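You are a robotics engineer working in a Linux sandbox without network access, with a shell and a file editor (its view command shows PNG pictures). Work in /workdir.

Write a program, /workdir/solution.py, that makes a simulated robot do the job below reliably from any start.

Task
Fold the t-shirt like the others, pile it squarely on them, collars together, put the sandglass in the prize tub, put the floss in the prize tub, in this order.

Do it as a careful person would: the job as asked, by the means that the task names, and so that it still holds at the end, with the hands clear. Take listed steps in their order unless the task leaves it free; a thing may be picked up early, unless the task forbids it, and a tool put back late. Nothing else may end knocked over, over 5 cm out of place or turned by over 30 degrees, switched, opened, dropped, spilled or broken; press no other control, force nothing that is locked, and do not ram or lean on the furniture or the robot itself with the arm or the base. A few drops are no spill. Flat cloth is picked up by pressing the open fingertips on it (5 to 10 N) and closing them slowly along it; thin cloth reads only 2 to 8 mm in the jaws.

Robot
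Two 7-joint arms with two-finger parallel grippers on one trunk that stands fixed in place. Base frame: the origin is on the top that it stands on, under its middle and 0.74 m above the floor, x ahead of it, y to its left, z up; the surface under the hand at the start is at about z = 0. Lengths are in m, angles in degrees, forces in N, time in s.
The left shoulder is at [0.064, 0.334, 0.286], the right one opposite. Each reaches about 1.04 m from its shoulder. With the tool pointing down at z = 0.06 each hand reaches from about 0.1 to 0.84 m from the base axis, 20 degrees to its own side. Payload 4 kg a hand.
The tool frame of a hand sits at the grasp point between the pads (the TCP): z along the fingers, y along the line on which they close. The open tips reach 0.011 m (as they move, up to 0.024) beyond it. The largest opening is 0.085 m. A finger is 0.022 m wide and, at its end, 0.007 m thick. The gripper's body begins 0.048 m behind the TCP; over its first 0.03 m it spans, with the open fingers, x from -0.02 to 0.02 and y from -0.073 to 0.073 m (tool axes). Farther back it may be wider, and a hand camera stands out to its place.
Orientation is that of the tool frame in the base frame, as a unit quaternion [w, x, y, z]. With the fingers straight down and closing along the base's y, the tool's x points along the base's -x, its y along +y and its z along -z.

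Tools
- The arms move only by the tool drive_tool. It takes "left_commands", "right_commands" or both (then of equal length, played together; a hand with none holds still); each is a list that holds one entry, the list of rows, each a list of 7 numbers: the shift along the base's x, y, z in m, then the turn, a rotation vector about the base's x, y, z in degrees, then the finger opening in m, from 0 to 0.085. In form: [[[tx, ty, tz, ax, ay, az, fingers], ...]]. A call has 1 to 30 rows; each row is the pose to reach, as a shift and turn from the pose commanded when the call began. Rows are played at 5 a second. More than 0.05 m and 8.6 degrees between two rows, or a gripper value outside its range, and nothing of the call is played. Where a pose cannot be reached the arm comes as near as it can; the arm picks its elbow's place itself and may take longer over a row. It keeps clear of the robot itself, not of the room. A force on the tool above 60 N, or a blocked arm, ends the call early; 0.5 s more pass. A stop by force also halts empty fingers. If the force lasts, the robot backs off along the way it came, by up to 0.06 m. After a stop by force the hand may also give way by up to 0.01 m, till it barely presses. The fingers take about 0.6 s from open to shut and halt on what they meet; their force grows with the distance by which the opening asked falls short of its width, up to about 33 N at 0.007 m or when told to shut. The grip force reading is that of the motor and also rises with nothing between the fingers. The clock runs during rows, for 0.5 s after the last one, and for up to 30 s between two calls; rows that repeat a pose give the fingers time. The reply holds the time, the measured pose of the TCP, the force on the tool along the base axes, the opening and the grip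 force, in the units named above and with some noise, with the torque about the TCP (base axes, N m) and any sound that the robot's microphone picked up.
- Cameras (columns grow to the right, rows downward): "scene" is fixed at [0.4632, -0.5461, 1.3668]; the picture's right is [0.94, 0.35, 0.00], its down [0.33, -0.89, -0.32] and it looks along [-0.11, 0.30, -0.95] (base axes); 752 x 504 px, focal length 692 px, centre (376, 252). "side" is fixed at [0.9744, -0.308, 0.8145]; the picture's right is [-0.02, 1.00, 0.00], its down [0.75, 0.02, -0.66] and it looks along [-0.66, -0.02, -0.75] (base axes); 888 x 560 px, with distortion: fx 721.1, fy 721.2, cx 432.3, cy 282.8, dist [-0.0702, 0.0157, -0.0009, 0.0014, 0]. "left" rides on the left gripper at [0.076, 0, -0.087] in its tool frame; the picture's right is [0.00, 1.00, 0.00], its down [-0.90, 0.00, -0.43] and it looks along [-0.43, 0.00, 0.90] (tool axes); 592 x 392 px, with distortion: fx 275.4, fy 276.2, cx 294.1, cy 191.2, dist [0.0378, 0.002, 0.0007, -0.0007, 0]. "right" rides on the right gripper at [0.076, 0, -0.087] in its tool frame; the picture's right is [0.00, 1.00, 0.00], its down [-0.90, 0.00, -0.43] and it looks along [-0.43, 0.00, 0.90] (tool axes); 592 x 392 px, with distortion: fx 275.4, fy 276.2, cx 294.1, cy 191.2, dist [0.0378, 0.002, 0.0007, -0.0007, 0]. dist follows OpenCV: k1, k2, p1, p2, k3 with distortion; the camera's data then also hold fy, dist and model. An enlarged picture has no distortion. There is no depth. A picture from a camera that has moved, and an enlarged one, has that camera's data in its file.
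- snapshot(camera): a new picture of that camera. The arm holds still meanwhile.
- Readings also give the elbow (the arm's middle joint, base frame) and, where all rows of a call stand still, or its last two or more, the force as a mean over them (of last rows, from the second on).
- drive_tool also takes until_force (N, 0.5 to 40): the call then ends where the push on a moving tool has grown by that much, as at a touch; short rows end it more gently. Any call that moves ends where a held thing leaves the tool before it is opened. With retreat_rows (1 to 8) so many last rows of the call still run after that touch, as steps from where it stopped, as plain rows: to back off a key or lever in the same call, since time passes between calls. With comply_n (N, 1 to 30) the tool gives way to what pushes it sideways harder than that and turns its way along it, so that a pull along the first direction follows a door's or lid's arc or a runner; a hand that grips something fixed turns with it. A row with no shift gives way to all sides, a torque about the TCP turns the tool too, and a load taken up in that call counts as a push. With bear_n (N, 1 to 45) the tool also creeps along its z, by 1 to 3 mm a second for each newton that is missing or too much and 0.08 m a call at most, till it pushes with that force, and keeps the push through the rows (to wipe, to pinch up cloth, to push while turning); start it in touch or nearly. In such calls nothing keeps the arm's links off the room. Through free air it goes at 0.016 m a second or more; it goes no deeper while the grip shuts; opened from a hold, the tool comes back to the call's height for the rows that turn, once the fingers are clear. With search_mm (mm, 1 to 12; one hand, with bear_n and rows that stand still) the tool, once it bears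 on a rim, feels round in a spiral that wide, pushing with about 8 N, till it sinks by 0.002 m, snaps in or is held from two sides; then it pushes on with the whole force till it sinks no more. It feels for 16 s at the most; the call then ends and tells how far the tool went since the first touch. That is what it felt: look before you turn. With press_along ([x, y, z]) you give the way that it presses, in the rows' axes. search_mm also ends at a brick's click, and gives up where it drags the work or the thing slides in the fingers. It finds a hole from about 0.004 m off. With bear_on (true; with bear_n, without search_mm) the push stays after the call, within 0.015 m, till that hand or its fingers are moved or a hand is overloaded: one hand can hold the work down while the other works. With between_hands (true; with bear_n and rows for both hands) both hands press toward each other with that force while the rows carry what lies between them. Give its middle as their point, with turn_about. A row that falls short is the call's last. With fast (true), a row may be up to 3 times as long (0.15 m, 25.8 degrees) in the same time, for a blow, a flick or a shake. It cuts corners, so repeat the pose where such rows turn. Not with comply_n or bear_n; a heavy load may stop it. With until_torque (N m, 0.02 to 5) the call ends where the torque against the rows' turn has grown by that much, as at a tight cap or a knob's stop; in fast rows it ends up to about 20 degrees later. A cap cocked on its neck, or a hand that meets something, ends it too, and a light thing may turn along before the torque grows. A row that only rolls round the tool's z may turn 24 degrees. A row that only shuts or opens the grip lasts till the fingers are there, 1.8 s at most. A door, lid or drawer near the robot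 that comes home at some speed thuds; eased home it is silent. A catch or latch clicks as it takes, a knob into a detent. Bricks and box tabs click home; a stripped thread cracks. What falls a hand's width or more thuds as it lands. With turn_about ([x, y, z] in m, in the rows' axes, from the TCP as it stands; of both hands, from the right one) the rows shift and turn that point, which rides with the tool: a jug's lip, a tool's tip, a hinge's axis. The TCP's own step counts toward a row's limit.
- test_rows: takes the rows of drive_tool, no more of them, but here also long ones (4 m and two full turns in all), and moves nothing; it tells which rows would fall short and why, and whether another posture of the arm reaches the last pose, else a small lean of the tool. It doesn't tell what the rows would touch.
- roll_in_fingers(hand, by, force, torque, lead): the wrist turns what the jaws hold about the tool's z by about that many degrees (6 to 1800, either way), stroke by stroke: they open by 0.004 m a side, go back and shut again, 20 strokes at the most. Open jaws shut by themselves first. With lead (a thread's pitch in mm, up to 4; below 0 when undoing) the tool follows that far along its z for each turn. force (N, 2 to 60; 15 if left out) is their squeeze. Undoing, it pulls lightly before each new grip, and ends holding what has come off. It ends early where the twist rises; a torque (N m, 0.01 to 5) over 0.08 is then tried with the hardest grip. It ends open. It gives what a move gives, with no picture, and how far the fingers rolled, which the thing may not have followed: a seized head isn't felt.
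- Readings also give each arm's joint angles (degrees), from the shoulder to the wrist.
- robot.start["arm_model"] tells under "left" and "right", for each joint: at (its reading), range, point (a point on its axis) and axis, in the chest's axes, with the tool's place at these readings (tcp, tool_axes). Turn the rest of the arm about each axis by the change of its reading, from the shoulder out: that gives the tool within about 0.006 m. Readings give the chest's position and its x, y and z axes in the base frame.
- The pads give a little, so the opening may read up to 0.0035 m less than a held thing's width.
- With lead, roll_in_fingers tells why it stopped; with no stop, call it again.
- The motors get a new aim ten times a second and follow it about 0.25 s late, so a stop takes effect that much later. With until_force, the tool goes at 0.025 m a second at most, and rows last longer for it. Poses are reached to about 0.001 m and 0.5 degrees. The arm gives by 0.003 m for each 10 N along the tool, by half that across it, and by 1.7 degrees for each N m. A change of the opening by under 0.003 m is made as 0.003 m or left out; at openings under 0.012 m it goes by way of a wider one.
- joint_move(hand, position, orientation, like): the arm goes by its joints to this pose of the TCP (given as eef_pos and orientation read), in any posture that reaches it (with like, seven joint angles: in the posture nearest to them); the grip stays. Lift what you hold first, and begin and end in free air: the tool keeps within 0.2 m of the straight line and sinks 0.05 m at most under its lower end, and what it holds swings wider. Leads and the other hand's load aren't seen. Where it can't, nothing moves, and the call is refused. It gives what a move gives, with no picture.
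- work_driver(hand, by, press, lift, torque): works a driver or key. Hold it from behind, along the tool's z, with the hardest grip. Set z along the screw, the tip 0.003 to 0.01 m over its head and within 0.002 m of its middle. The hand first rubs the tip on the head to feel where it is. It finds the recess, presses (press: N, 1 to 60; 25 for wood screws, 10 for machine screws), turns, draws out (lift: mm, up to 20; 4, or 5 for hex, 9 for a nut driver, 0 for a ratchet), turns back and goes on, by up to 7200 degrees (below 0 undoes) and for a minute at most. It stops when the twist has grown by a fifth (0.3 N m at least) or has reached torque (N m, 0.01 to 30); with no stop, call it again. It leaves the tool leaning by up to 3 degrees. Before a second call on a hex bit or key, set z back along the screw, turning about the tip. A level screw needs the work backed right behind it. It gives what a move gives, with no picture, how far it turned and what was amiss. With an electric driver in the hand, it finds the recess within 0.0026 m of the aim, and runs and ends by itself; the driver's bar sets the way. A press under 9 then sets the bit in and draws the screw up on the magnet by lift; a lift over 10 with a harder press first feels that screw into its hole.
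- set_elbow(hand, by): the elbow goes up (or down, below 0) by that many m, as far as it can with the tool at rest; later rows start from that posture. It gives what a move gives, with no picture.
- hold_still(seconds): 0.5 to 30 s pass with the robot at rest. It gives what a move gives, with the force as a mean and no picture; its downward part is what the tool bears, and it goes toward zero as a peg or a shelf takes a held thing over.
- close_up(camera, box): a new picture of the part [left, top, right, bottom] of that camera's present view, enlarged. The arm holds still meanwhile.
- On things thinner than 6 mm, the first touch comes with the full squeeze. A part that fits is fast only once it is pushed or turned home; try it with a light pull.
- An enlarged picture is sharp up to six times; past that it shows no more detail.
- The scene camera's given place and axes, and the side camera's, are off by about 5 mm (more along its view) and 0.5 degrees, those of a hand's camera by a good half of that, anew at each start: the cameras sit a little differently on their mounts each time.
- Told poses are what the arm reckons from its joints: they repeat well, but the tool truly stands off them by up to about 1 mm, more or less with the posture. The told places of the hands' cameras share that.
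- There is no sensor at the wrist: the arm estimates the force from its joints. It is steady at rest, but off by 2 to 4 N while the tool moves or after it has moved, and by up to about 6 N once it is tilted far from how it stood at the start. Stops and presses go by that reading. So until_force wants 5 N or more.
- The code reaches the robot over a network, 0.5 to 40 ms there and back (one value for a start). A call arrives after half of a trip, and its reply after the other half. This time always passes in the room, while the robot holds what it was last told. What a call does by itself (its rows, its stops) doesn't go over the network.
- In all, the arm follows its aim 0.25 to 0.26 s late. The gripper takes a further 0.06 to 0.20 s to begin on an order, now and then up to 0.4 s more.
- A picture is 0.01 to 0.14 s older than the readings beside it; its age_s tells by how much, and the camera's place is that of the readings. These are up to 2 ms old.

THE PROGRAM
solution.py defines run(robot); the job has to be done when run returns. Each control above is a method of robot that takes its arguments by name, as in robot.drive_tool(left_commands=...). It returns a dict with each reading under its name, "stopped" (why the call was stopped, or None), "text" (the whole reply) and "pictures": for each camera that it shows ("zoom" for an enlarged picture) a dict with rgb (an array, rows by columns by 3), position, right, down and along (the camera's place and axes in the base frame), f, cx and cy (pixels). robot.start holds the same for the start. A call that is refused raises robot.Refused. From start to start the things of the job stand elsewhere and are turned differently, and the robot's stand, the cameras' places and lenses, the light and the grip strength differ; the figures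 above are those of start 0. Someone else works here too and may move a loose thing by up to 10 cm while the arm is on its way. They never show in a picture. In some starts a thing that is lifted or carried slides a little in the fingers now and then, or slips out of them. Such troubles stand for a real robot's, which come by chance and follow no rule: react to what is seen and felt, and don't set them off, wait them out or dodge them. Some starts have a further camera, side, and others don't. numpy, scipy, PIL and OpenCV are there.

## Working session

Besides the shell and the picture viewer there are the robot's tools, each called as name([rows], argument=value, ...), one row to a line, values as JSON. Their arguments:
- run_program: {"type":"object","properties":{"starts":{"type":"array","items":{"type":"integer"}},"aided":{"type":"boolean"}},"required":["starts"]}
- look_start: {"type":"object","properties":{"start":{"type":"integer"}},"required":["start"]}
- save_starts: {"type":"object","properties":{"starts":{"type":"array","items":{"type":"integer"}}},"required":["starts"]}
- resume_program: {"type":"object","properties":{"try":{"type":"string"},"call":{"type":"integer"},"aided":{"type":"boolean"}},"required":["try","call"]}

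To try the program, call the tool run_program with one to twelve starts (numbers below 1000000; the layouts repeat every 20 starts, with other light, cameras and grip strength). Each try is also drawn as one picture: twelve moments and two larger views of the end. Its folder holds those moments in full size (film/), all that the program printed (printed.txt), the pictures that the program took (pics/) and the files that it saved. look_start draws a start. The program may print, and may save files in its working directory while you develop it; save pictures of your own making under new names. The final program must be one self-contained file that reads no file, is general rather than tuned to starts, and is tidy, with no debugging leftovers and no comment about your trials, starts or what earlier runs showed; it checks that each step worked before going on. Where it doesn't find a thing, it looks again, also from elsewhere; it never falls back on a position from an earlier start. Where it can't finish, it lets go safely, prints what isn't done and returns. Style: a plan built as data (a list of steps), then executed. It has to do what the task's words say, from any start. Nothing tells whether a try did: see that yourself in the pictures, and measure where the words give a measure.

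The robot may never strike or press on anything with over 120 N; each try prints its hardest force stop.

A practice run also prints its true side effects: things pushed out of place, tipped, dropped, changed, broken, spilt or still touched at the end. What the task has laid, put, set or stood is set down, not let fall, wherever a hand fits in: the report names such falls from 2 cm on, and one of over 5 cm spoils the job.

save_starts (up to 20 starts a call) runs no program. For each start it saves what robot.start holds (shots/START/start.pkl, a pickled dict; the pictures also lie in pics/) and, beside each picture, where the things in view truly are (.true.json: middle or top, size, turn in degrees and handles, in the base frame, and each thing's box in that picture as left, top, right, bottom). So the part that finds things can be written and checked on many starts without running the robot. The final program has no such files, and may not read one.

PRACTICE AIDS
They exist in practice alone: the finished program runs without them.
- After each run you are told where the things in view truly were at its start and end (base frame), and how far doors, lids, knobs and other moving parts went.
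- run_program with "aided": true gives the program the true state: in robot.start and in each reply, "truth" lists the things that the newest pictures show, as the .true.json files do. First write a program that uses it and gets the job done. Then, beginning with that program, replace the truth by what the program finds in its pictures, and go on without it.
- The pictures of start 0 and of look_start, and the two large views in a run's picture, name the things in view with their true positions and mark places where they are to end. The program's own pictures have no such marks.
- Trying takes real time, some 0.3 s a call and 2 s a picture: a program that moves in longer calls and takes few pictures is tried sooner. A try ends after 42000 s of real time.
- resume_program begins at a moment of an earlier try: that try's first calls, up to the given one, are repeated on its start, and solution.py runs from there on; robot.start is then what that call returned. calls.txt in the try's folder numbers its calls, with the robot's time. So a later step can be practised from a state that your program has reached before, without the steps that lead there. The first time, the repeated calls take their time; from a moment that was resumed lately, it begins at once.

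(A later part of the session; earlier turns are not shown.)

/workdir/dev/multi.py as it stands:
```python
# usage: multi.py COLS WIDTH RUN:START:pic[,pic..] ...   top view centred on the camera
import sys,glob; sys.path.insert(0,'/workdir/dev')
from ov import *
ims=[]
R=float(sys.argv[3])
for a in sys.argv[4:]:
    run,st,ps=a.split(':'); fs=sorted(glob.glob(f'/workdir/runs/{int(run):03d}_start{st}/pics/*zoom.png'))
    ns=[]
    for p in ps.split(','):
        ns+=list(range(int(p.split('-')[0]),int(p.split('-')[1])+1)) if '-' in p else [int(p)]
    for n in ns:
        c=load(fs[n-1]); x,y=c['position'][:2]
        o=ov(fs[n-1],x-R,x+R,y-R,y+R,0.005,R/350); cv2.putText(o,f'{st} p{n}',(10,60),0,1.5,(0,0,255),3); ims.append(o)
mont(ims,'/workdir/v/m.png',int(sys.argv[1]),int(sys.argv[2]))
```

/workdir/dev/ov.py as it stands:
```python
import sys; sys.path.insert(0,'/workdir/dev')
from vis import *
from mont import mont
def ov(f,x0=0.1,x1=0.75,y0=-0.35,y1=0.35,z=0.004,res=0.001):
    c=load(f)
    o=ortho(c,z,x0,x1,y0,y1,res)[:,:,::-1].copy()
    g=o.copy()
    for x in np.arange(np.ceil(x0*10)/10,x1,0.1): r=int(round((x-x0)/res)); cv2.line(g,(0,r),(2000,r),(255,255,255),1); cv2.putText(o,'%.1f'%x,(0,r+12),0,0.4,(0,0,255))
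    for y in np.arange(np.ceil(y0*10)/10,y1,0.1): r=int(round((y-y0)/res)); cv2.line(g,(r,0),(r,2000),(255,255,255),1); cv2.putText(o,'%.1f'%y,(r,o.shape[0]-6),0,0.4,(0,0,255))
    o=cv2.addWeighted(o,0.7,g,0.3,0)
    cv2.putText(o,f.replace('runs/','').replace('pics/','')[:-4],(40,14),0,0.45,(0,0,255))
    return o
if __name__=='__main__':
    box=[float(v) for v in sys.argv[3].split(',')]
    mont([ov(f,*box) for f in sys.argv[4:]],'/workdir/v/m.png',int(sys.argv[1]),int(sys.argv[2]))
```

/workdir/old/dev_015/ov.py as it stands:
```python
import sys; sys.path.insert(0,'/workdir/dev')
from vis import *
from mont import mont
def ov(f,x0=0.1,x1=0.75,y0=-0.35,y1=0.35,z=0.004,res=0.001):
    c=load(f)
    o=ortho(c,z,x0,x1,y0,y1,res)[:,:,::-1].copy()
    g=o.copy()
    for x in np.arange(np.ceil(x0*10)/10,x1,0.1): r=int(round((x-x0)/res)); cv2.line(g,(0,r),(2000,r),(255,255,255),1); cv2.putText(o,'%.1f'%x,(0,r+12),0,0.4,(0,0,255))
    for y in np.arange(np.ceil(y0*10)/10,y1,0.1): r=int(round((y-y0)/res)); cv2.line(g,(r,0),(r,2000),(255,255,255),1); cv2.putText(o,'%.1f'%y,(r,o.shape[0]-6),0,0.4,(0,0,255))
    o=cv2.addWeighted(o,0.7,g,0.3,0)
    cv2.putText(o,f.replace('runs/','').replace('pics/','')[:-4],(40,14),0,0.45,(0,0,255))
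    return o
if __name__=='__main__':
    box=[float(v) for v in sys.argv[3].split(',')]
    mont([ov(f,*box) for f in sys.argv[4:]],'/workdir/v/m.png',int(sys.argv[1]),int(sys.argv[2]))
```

View /workdir/v/m.png

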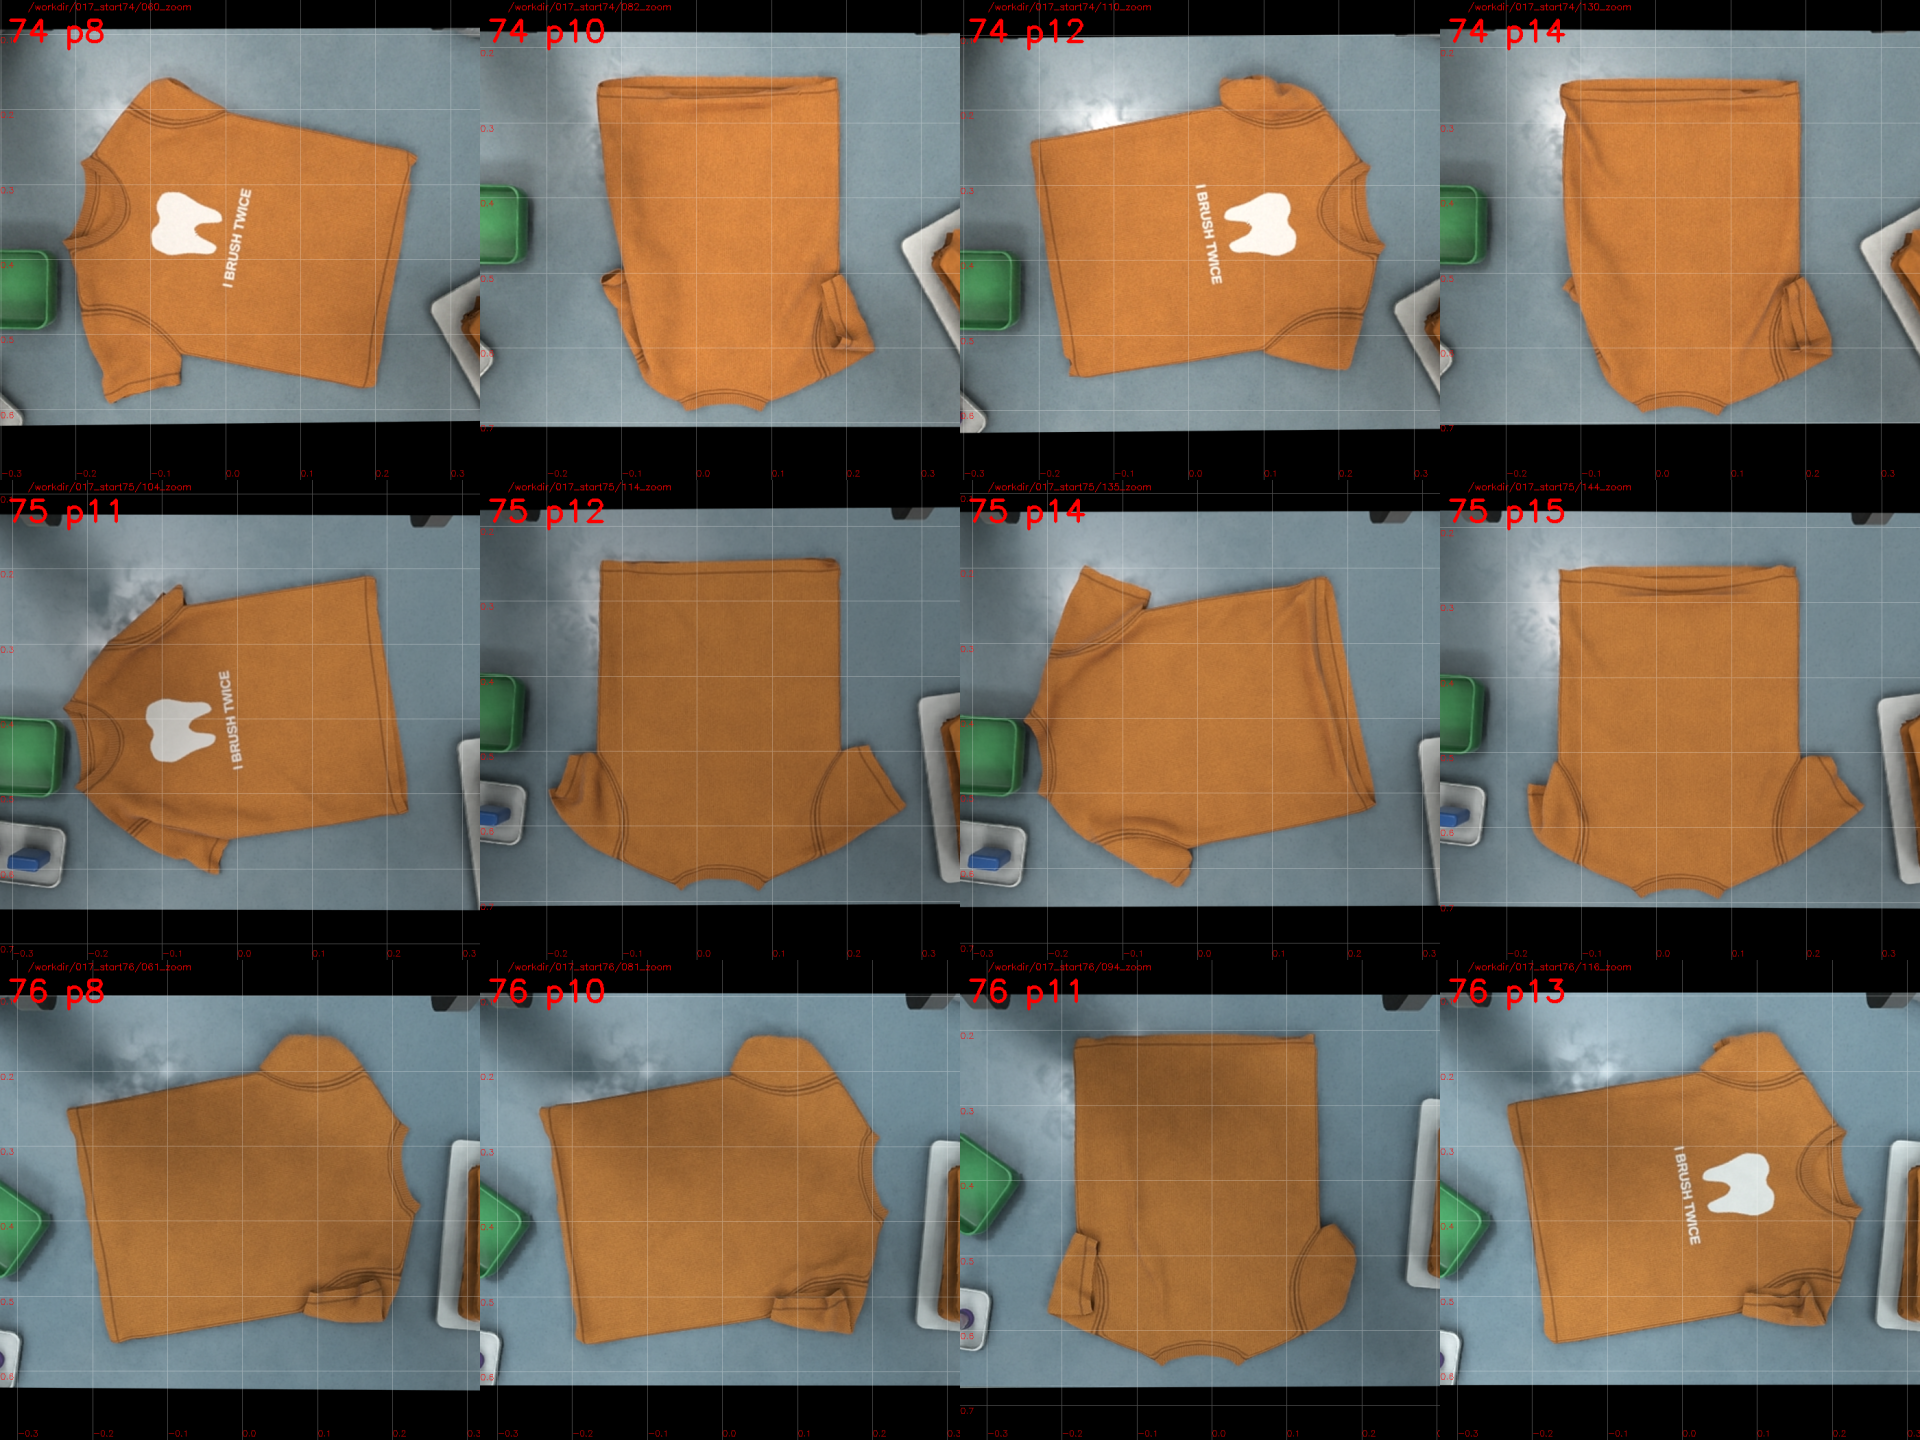

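```bash
cd /workdir && python3 dev/multi.py 7 280 0.33 17:71:4-17 17:67:4-17 17:70:12-18
```

```text
(no output)
```

View /workdir/v/m.png

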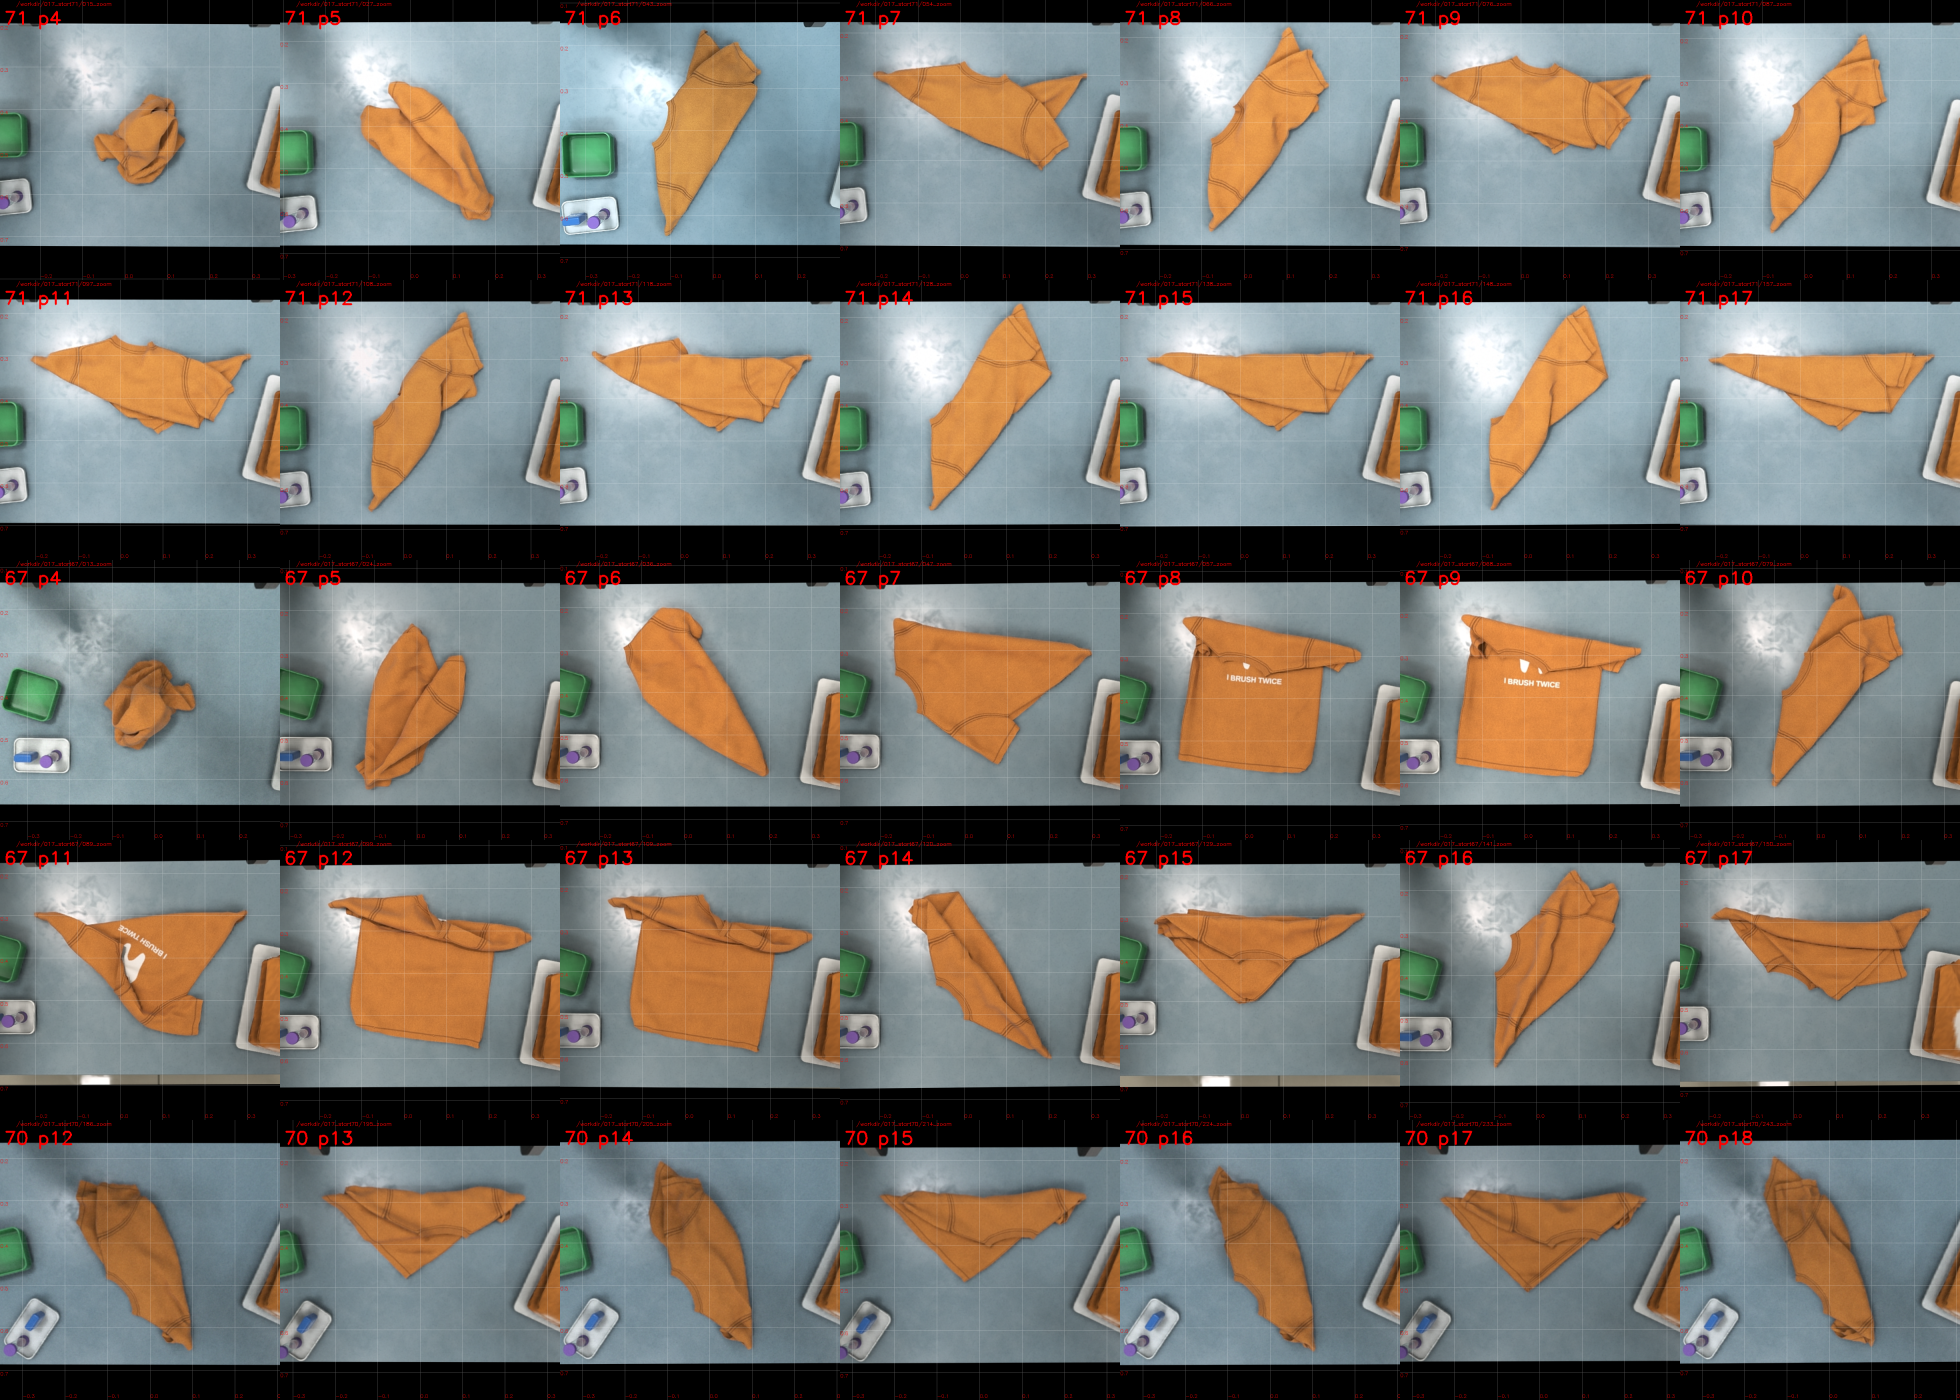

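```bash
cd /workdir && awk '/pic 9 /,/pic 12 /' runs/017_start69/log.txt | grep -v match | cut -c1-330 | head -70
```

```text
  pic 9 right [ 0.52  -0.116  0.628]
  state cover 1.000 stray 0.015 hem 0.021 flat False up True
>> try sleeves
>> lay_by_corners ['Cloth', [[0.651, -0.146], [0.17, -0.233]]]
  laying [ 0.409 -0.185] 100 -> [ 0.305 -0.09 ] 0 {'right': ([0.0, -0.227], 80), 'left': ([-0.0, 0.227], 110)}
  UNREACH left hand would fall short: row 1 (row 1: the arm would meet the other arm; short by 0.056 m and 0.0 degrees; another posture of the arm reaches the last pose)
  <ready_for False real 1250 clk 101.6 None ('l', [0.1863, -0.2238, 0.1602], [0.6, 1.5, 0.6], 0.0402, [77, 42, 0, 72, 0, 66, -107]) ('r', [0.6335, -0.1461, 0.1593], [0.0, 1.2, 0.2], 0.0406, [15, 47, -5, 63, 3, 70, -20]) 
  laying [ 0.409 -0.185] 100 -> [ 0.275 -0.09 ] 10 {'right': ([0.0, -0.227], 80), 'left': ([-0.0, 0.227], 110)}
  UNREACH left hand would fall short: row 1 (row 1: the arm would meet the other arm; short by 0.056 m and 0.0 degrees; another posture of the arm reaches the last pose)
  <ready_for False real 1251 clk 102.5 None ('l', [0.1851, -0.2237, 0.1601], [0.8, 1.2, 0.4], 0.0402, [77, 42, 0, 72, 0, 66, -107]) ('r', [0.6327, -0.145, 0.1605], [-0.5, 1.2, 0.1], 0.0406, [15, 47, -5, 63, 3, 70, -20]) 
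  laying [ 0.409 -0.185] 100 -> [ 0.245 -0.105] 20 {'right': ([0.0, -0.227], 80), 'left': ([-0.0, 0.227], 110)}
  UNREACH left hand would fall short: row 1, 2, 3 (row 1: the arm would meet the other arm; short by 0.062 m and 0.0 degrees; another posture of the arm reaches the last pose)
  <ready_for False real 1253 clk 104.2 None ('l', [0.1851, -0.2246, 0.1603], [0.7, 1.1, 0.5], 0.0402, [77, 42, 0, 72, 0, 66, -107]) ('r', [0.6335, -0.1459, 0.1594], [-0.7, 1.3, 0.4], 0.0406, [15, 47, -5, 63, 3, 70, -20]) 
  laying [ 0.409 -0.185] 100 -> [ 0.32 -0.15] 40 {'right': ([0.0, -0.227], 80), 'left': ([-0.0, 0.227], 110)}
  UNREACH left hand would fall short: row 1, 2, 3 (row 1: the arm would meet the other arm; short by 0.061 m and 0.0 degrees; another posture of the arm reaches the last pose)
  <ready_for False real 1255 clk 105.2 None ('l', [0.1863, -0.224, 0.1597], [-0.1, 0.4, 0.4], 0.0402, [77, 42, 0, 72, 0, 66, -107]) ('r', [0.6325, -0.1461, 0.1604], [-0.6, 1.4, 0.8], 0.0406, [15, 47, -5, 63, 3, 70, -20]) 
  laying [ 0.409 -0.185] -80 -> [ 0.305 -0.09 ] 0 {'left': ([-0.0, 0.227], 260), 'right': ([0.0, -0.227], 290)}
  SHORT stopped in row 3 (left hand): the arm was blocked (arm near the other arm); the commanded pose is now the measured one ['left hand out of reach, approached as far as the arm can: row 2 (row 2: the arm would meet the other arm; short by 0.023 m and 2.0 degrees)']
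>> repose ['left', [0.628, -0.146, 0.16, 179.793, 12.0, -0.043, 0.04]]
  <repose None real 1258 clk 108.1 stopped in row 3 (left hand): the arm was blocked (arm near the other arm); the commanded pose is now the measured one ('l', [0.3316, -0.1993, 0.161], [2.2, 1.2, 1.1], 0.0402, [65, 44, 0, 67, 5, 67, -86]) ('r', [0.4865, -0.1715, 0.1588], [-0.5, 1.2, 0.5], 0.0406, [-10, 43, -53, 91, 34, 69, -41]
  elbow right [-10.0, 42.8, -52.6, 91.1, 34.4, 69.2, -40.7] 108.1 -> [11.0, 32.6, -14.8, 92.3, 9.5, 60.7, -19.1] 110.1
>> repose ['right', [0.191, -0.221, 0.16, 209.994, -12.991, -7.499, 0.04]]
  <repose None real 1260 clk 110.1 None ('l', [0.3314, -0.1991, 0.1602], [2.8, 0.9, 1.2], 0.0402, [65, 45, 0, 67, 4, 67, -86]) ('r', [0.4879, -0.1711, 0.1593], [-0.6, 1.9, 0.9], 0.0406, [11, 33, -15, 92, 10, 61, -19]) 
  SHORT stopped in row 1 (left hand): the arm was blocked (arm near the other arm); the commanded pose is now the measured one ['left hand out of reach, approached as far as the arm can: row 1 (row 1: the arm would meet the other arm; short by 0.035 m and 2.0 degrees)', 'right hand out of reach, approached as far as the arm can:
  <ready_for False real 1262 clk 112.3 stopped in row 1 (left hand): the arm was blocked (arm near the other arm); the commanded pose is now the measured one ('l', [0.3404, -0.1987, 0.161], [1.6, 0.0, 1.8], 0.0402, [64, 45, 0, 67, 5, 67, -85]) ('r', [0.4758, -0.1739, 0.1591], [-2.5, 1.6, 0.5], 0.0406, [-9, 40, -50, 93, 32, 67, -
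  laying [ 0.409 -0.185] -80 -> [ 0.275 -0.09 ] 10 {'left': ([-0.0, 0.227], 260), 'right': ([0.0, -0.227], 290)}
  SHORT None ['left hand out of reach, approached as far as the arm can: row 1 (row 1: the arm would meet the other arm; short by 0.059 m and 4.0 degrees)', 'right hand out of reach, approached as far as the arm can: row 1 (row 1: the arm would meet the other arm; short by 0.048 m and 4.0 degrees)']
>> repose ['left', [0.628, -0.146, 0.16, 179.793, 12.0, -0.043, 0.04]]
  <repose None real 1263 clk 113.1 None ('l', [0.3486, -0.2016, 0.1577], [-39.8, 1.6, -2.1], 0.0402, [68, 44, 3, 70, 10, 62, -86]) ('r', [0.4484, -0.1782, 0.1611], [41.0, 1.7, 4.8], 0.0406, [-10, 42, -51, 92, 27, 72, -33]) 
  elbow right [-10.5, 42.1, -50.8, 91.9, 27.2, 72.5, -33.1] 113.1 -> [-10.5, 42.2, -50.9, 91.7, 27.0, 72.6, -32.8] 113.9
>> repose ['right', [0.191, -0.221, 0.16, 209.994, -12.991, -7.499, 0.04]]
  <repose None real 1264 clk 113.9 None ('l', [0.3487, -0.2018, 0.1584], [-39.4, 1.2, -1.9], 0.0402, [68, 44, 3, 70, 10, 62, -86]) ('r', [0.4482, -0.1768, 0.1614], [39.2, 1.5, 5.6], 0.0406, [-10, 42, -51, 92, 27, 73, -33]) 
  SHORT stopped in row 1 (left hand): the arm was blocked (hand on the other arm); the commanded pose is now the measured one ['left hand out of reach, approached as far as the arm can: row 1 (row 1: the arm would meet the other arm; short by 0.085 m and 5.0 degrees)', 'right hand out of reach, approached as far as the arm can: 
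  <ready_for False real 1265 clk 114.5 stopped in row 1 (left hand): the arm was blocked (hand on the other arm); the commanded pose is now the measured one ('l', [0.3491, -0.2017, 0.1586], [0.1, 0.6, -1.2], 0.0402, [69, 43, 4, 71, 11, 61, -87]) ('r', [0.4476, -0.1769, 0.1604], [-0.5, 1.7, -0.6], 0.0406, [-10, 43, -51, 90, 27, 7
  laying [ 0.409 -0.185] -80 -> [ 0.245 -0.105] 20 {'left': ([-0.0, 0.227], 80), 'right': ([0.0, -0.227], 290)}
  SHORT stopped in row 3 (left hand): the arm was blocked (hand on the other arm); the commanded pose is now the measured one ['left hand out of reach, approached as far as the arm can: row 3 (row 3: the arm would meet the other arm; short by 0.023 m and 16.0 degrees)', 'right hand out of reach, approached as far as the arm can:
>> repose ['left', [0.628, -0.146, 0.16, -0.207, 12.0, -0.043, 0.04]]
  <repose None real 1266 clk 115.7 stopped in row 3 (left hand): the arm was blocked (hand on the other arm); the commanded pose is now the measured one ('l', [0.3485, -0.2003, 0.1547], [2.0, 0.9, 0.0], 0.0402, [61, 43, -14, 76, 28, 58, -74]) ('r', [0.4466, -0.2074, 0.1588], [-0.1, 1.6, -0.9], 0.0406, [-14, 44, -53, 92, 28, 75, 
  elbow right [-14.5, 43.5, -52.6, 92.0, 28.5, 75.1, -27.9] 115.7 -> [7.6, 32.4, -13.9, 94.0, 6.0, 67.3, -6.5] 117.8
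>> repose ['right', [0.191, -0.221, 0.16, 209.994, -12.991, -7.499, 0.04]]
  <repose None real 1269 clk 117.8 None ('l', [0.3479, -0.1996, 0.1538], [3.1, 1.0, 0.5], 0.0402, [60, 43, -15, 75, 27, 59, -72]) ('r', [0.4467, -0.2066, 0.1596], [-0.2, 1.9, 1.3], 0.0406, [8, 32, -14, 94, 6, 67, -6]) 
  SHORT stopped in row 3 (right hand): the arm was blocked (hand on the other arm); the commanded pose is now the measured one ['left hand out of reach, approached as far as the arm can: row 2 (row 2: the arm would meet the other arm; short by 0.006 m and 3.0 degrees)']
  <ready_for False real 1271 clk 119.4 stopped in row 3 (right hand): the arm was blocked (hand on the other arm); the commanded pose is now the measured one ('l', [0.3804, -0.1959, 0.1583], [2.3, 0.4, 0.6], 0.0402, [47, 49, -39, 71, 48, 68, -46]) ('r', [0.43, -0.2001, 0.1556], [-1.1, 1.2, -0.1], 0.0406, [8, 29, -15, 101, 6, 60,
  laying [ 0.409 -0.185] -80 -> [ 0.32 -0.15] 40 {'left': ([-0.0, 0.227], 80), 'right': ([0.0, -0.227], 290)}
  SHORT stopped in row 2 (left hand): the arm was blocked (hand on the other arm); the commanded pose is now the measured one ['right hand out of reach, approached as far as the arm can: row 1 (row 1: the arm would meet the other arm; short by 0.011 m and 1.0 degrees)']
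  elbow left [41.7, 52.8, -50.6, 70.7, 52.6, 73.8, -32.4] 120.8 -> [58.2, 44.0, -12.4, 71.4, 22.0, 61.7, -14.3] 122.8
>> repose ['left', [0.628, -0.146, 0.16, -0.207, 12.0, -0.043, 0.04]]
  <repose None real 1286 clk 135.2 None ('l', [0.6279, -0.146, 0.1593], [0.8, 1.5, -0.4], 0.0402, [44, 64, 2, 27, 6, 80, 137]) ('r', [0.4244, -0.2081, 0.1547], [-1.1, 2.0, 0.1], 0.0406, [7, 28, -14, 102, 5, 60, -7]) 
>> repose ['right', [0.191, -0.221, 0.16, 209.994, -12.991, -7.499, 0.04]]
  <repose None real 1289 clk 137.2 None ('l', [0.628, -0.1463, 0.1599], [0.7, 1.2, -0.4], 0.0402, [44, 64, 2, 27, 6, 80, 137]) ('r', [0.1906, -0.2204, 0.1603], [-0.3, 3.1, 0.8], 0.0406, [6, 10, -34, 133, 3, 54, -12]) 
  <ready_for True real 1290 clk 138.2 None ('l', [0.6281, -0.146, 0.1612], [0.7, 0.9, -0.2], 0.0402, [44, 64, 2, 27, 6, 80, 137]) ('r', [0.1908, -0.2209, 0.1603], [-0.6, 2.5, 1.1], 0.0406, [6, 10, -34, 133, 3, 54, -12]) 
>> pinch [{'left': ([0.633, -0.146], -0.207), 'right': ([0.186, -0.224], 209.994)}]
  <pinch None real 1363 clk 142.5 None ('l', [0.6314, -0.1466, 0.0277], [-0.3, 0.6, 8.4], 0.0035, [44, 70, 2, 38, 8, 63, 134]) ('r', [0.1908, -0.2218, 0.0283], [-2.6, 0.6, 7.1], 0.0031, [23, 34, -18, 143, 23, 21, -32]) 
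  <carry None real 1599 clk 150.3 None ('l', [0.1728, 0.0257, 0.0283], [2.5, 1.3, 3.8], 0.0035, [73, 33, 5, 130, -10, 18, 1]) ('r', [0.4665, -0.3239, 0.0335], [0.4, 1.5, 0.5], 0.0027, [-21, 43, -32, 113, 38, 35, 113]) 
  held [0.0035, 0.0027]
  <release None real 1635 clk 152.1 None ('l', [0.1731, 0.0258, 0.148], [2.2, -0.6, 0.9], 0.0406, [77, 16, 9, 123, -4, 42, -4]) ('r', [0.4663, -0.3235, 0.1529], [0.7, 1.3, -0.2], 0.0402, [-29, 31, -44, 106, 26, 53, 123]) 
  <lay_by_corners [[0.174, 0.024], [0.466, -0.324]] real 1635 clk 152.1 None ('l', [0.1731, 0.0258, 0.148], [2.2, -0.6, 0.9], 0.0406, [77, 16, 9, 123, -4, 42, -4]) ('r', [0.4663, -0.3235, 0.1529], [0.7, 1.3, -0.2], 0.0402, [-29, 31, -44, 106, 26, 53, 123]) 
  pic 10 right [ 0.432 -0.057  0.63 ]
  pic 11 right [ 0.291 -0.006  0.627]
  state cover 0.856 stray 0.032 hem 0.029 flat False up False
>> try hem
>> lay_by_hem ['Cloth', ([0.552, 0.052], -140.254)]
  laying [0.535 0.032] -140 -> [ 0.21  -0.007] -15 {'left': ([0.0, 0.138], 270), 'right': ([0.0, -0.138], 270)}
  SHORT stopped in row 4 (left hand): the arm was blocked (arm near the other arm); the commanded pose is now the measured one ['left hand out of reach, approached as far as the arm can: row 4 (row 4: the arm would meet the other arm; short by 0.073 m and 8.0 degrees)', 'right hand out of reach, approached as far as the arm can:
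  elbow left [4.6, 62.2, -67.4, 54.7, 50.3, 89.2, -14.5] 166.0 -> [7.5, 56.3, -51.0, 55.1, 36.2, 83.4, -8.2] 167.4
>> repose ['left', [0.639, -0.06, 0.16, 129.264, -3.238, -3.939, 0.038]]
  <repose None real 1652 clk 167.4 None ('l', [0.596, 0.0411, 0.1835], [2.0, 1.5, 0.6], 0.0374, [8, 56, -51, 55, 36, 83, -8]) ('r', [0.4095, 0.1157, 0.2468], [-1.0, 1.7, 0.4], 0.0382, [72, 43, 42, 61, -25, 86, -74]) 
>> repose ['right', [0.464, 0.152, 0.16, 129.264, -3.871, -3.164, 0.038]]
  <repose None real 1652 clk 167.4 None ('l', [0.596, 0.0411, 0.1835], [2.0, 1.5, 0.6], 0.0374, [8, 56, -51, 55, 36, 83, -8]) ('r', [0.4095, 0.1157, 0.2468], [-1.0, 1.7, 0.4], 0.0382, [72, 43, 42, 61, -25, 86, -74]) 
  SHORT stopped in row 1 (left hand): the arm was blocked (arm near the other arm); the commanded pose is now the measured one ['left hand out of reach, approached as far as the arm can: row 1 (row 1: the arm would meet the other arm; short by 0.051 m and 5.0 degrees)', 'right hand out of reach, approached as far as the arm can:
```

```bash
cd /workdir && python3 dev/multi.py 6 330 0.36 17:69:7,8,10,11,12,13 17:70:7,8,9,10,11 17:73:7,8,13 17:77:8,9,15 17:72:9
```

```text
(no output)
```

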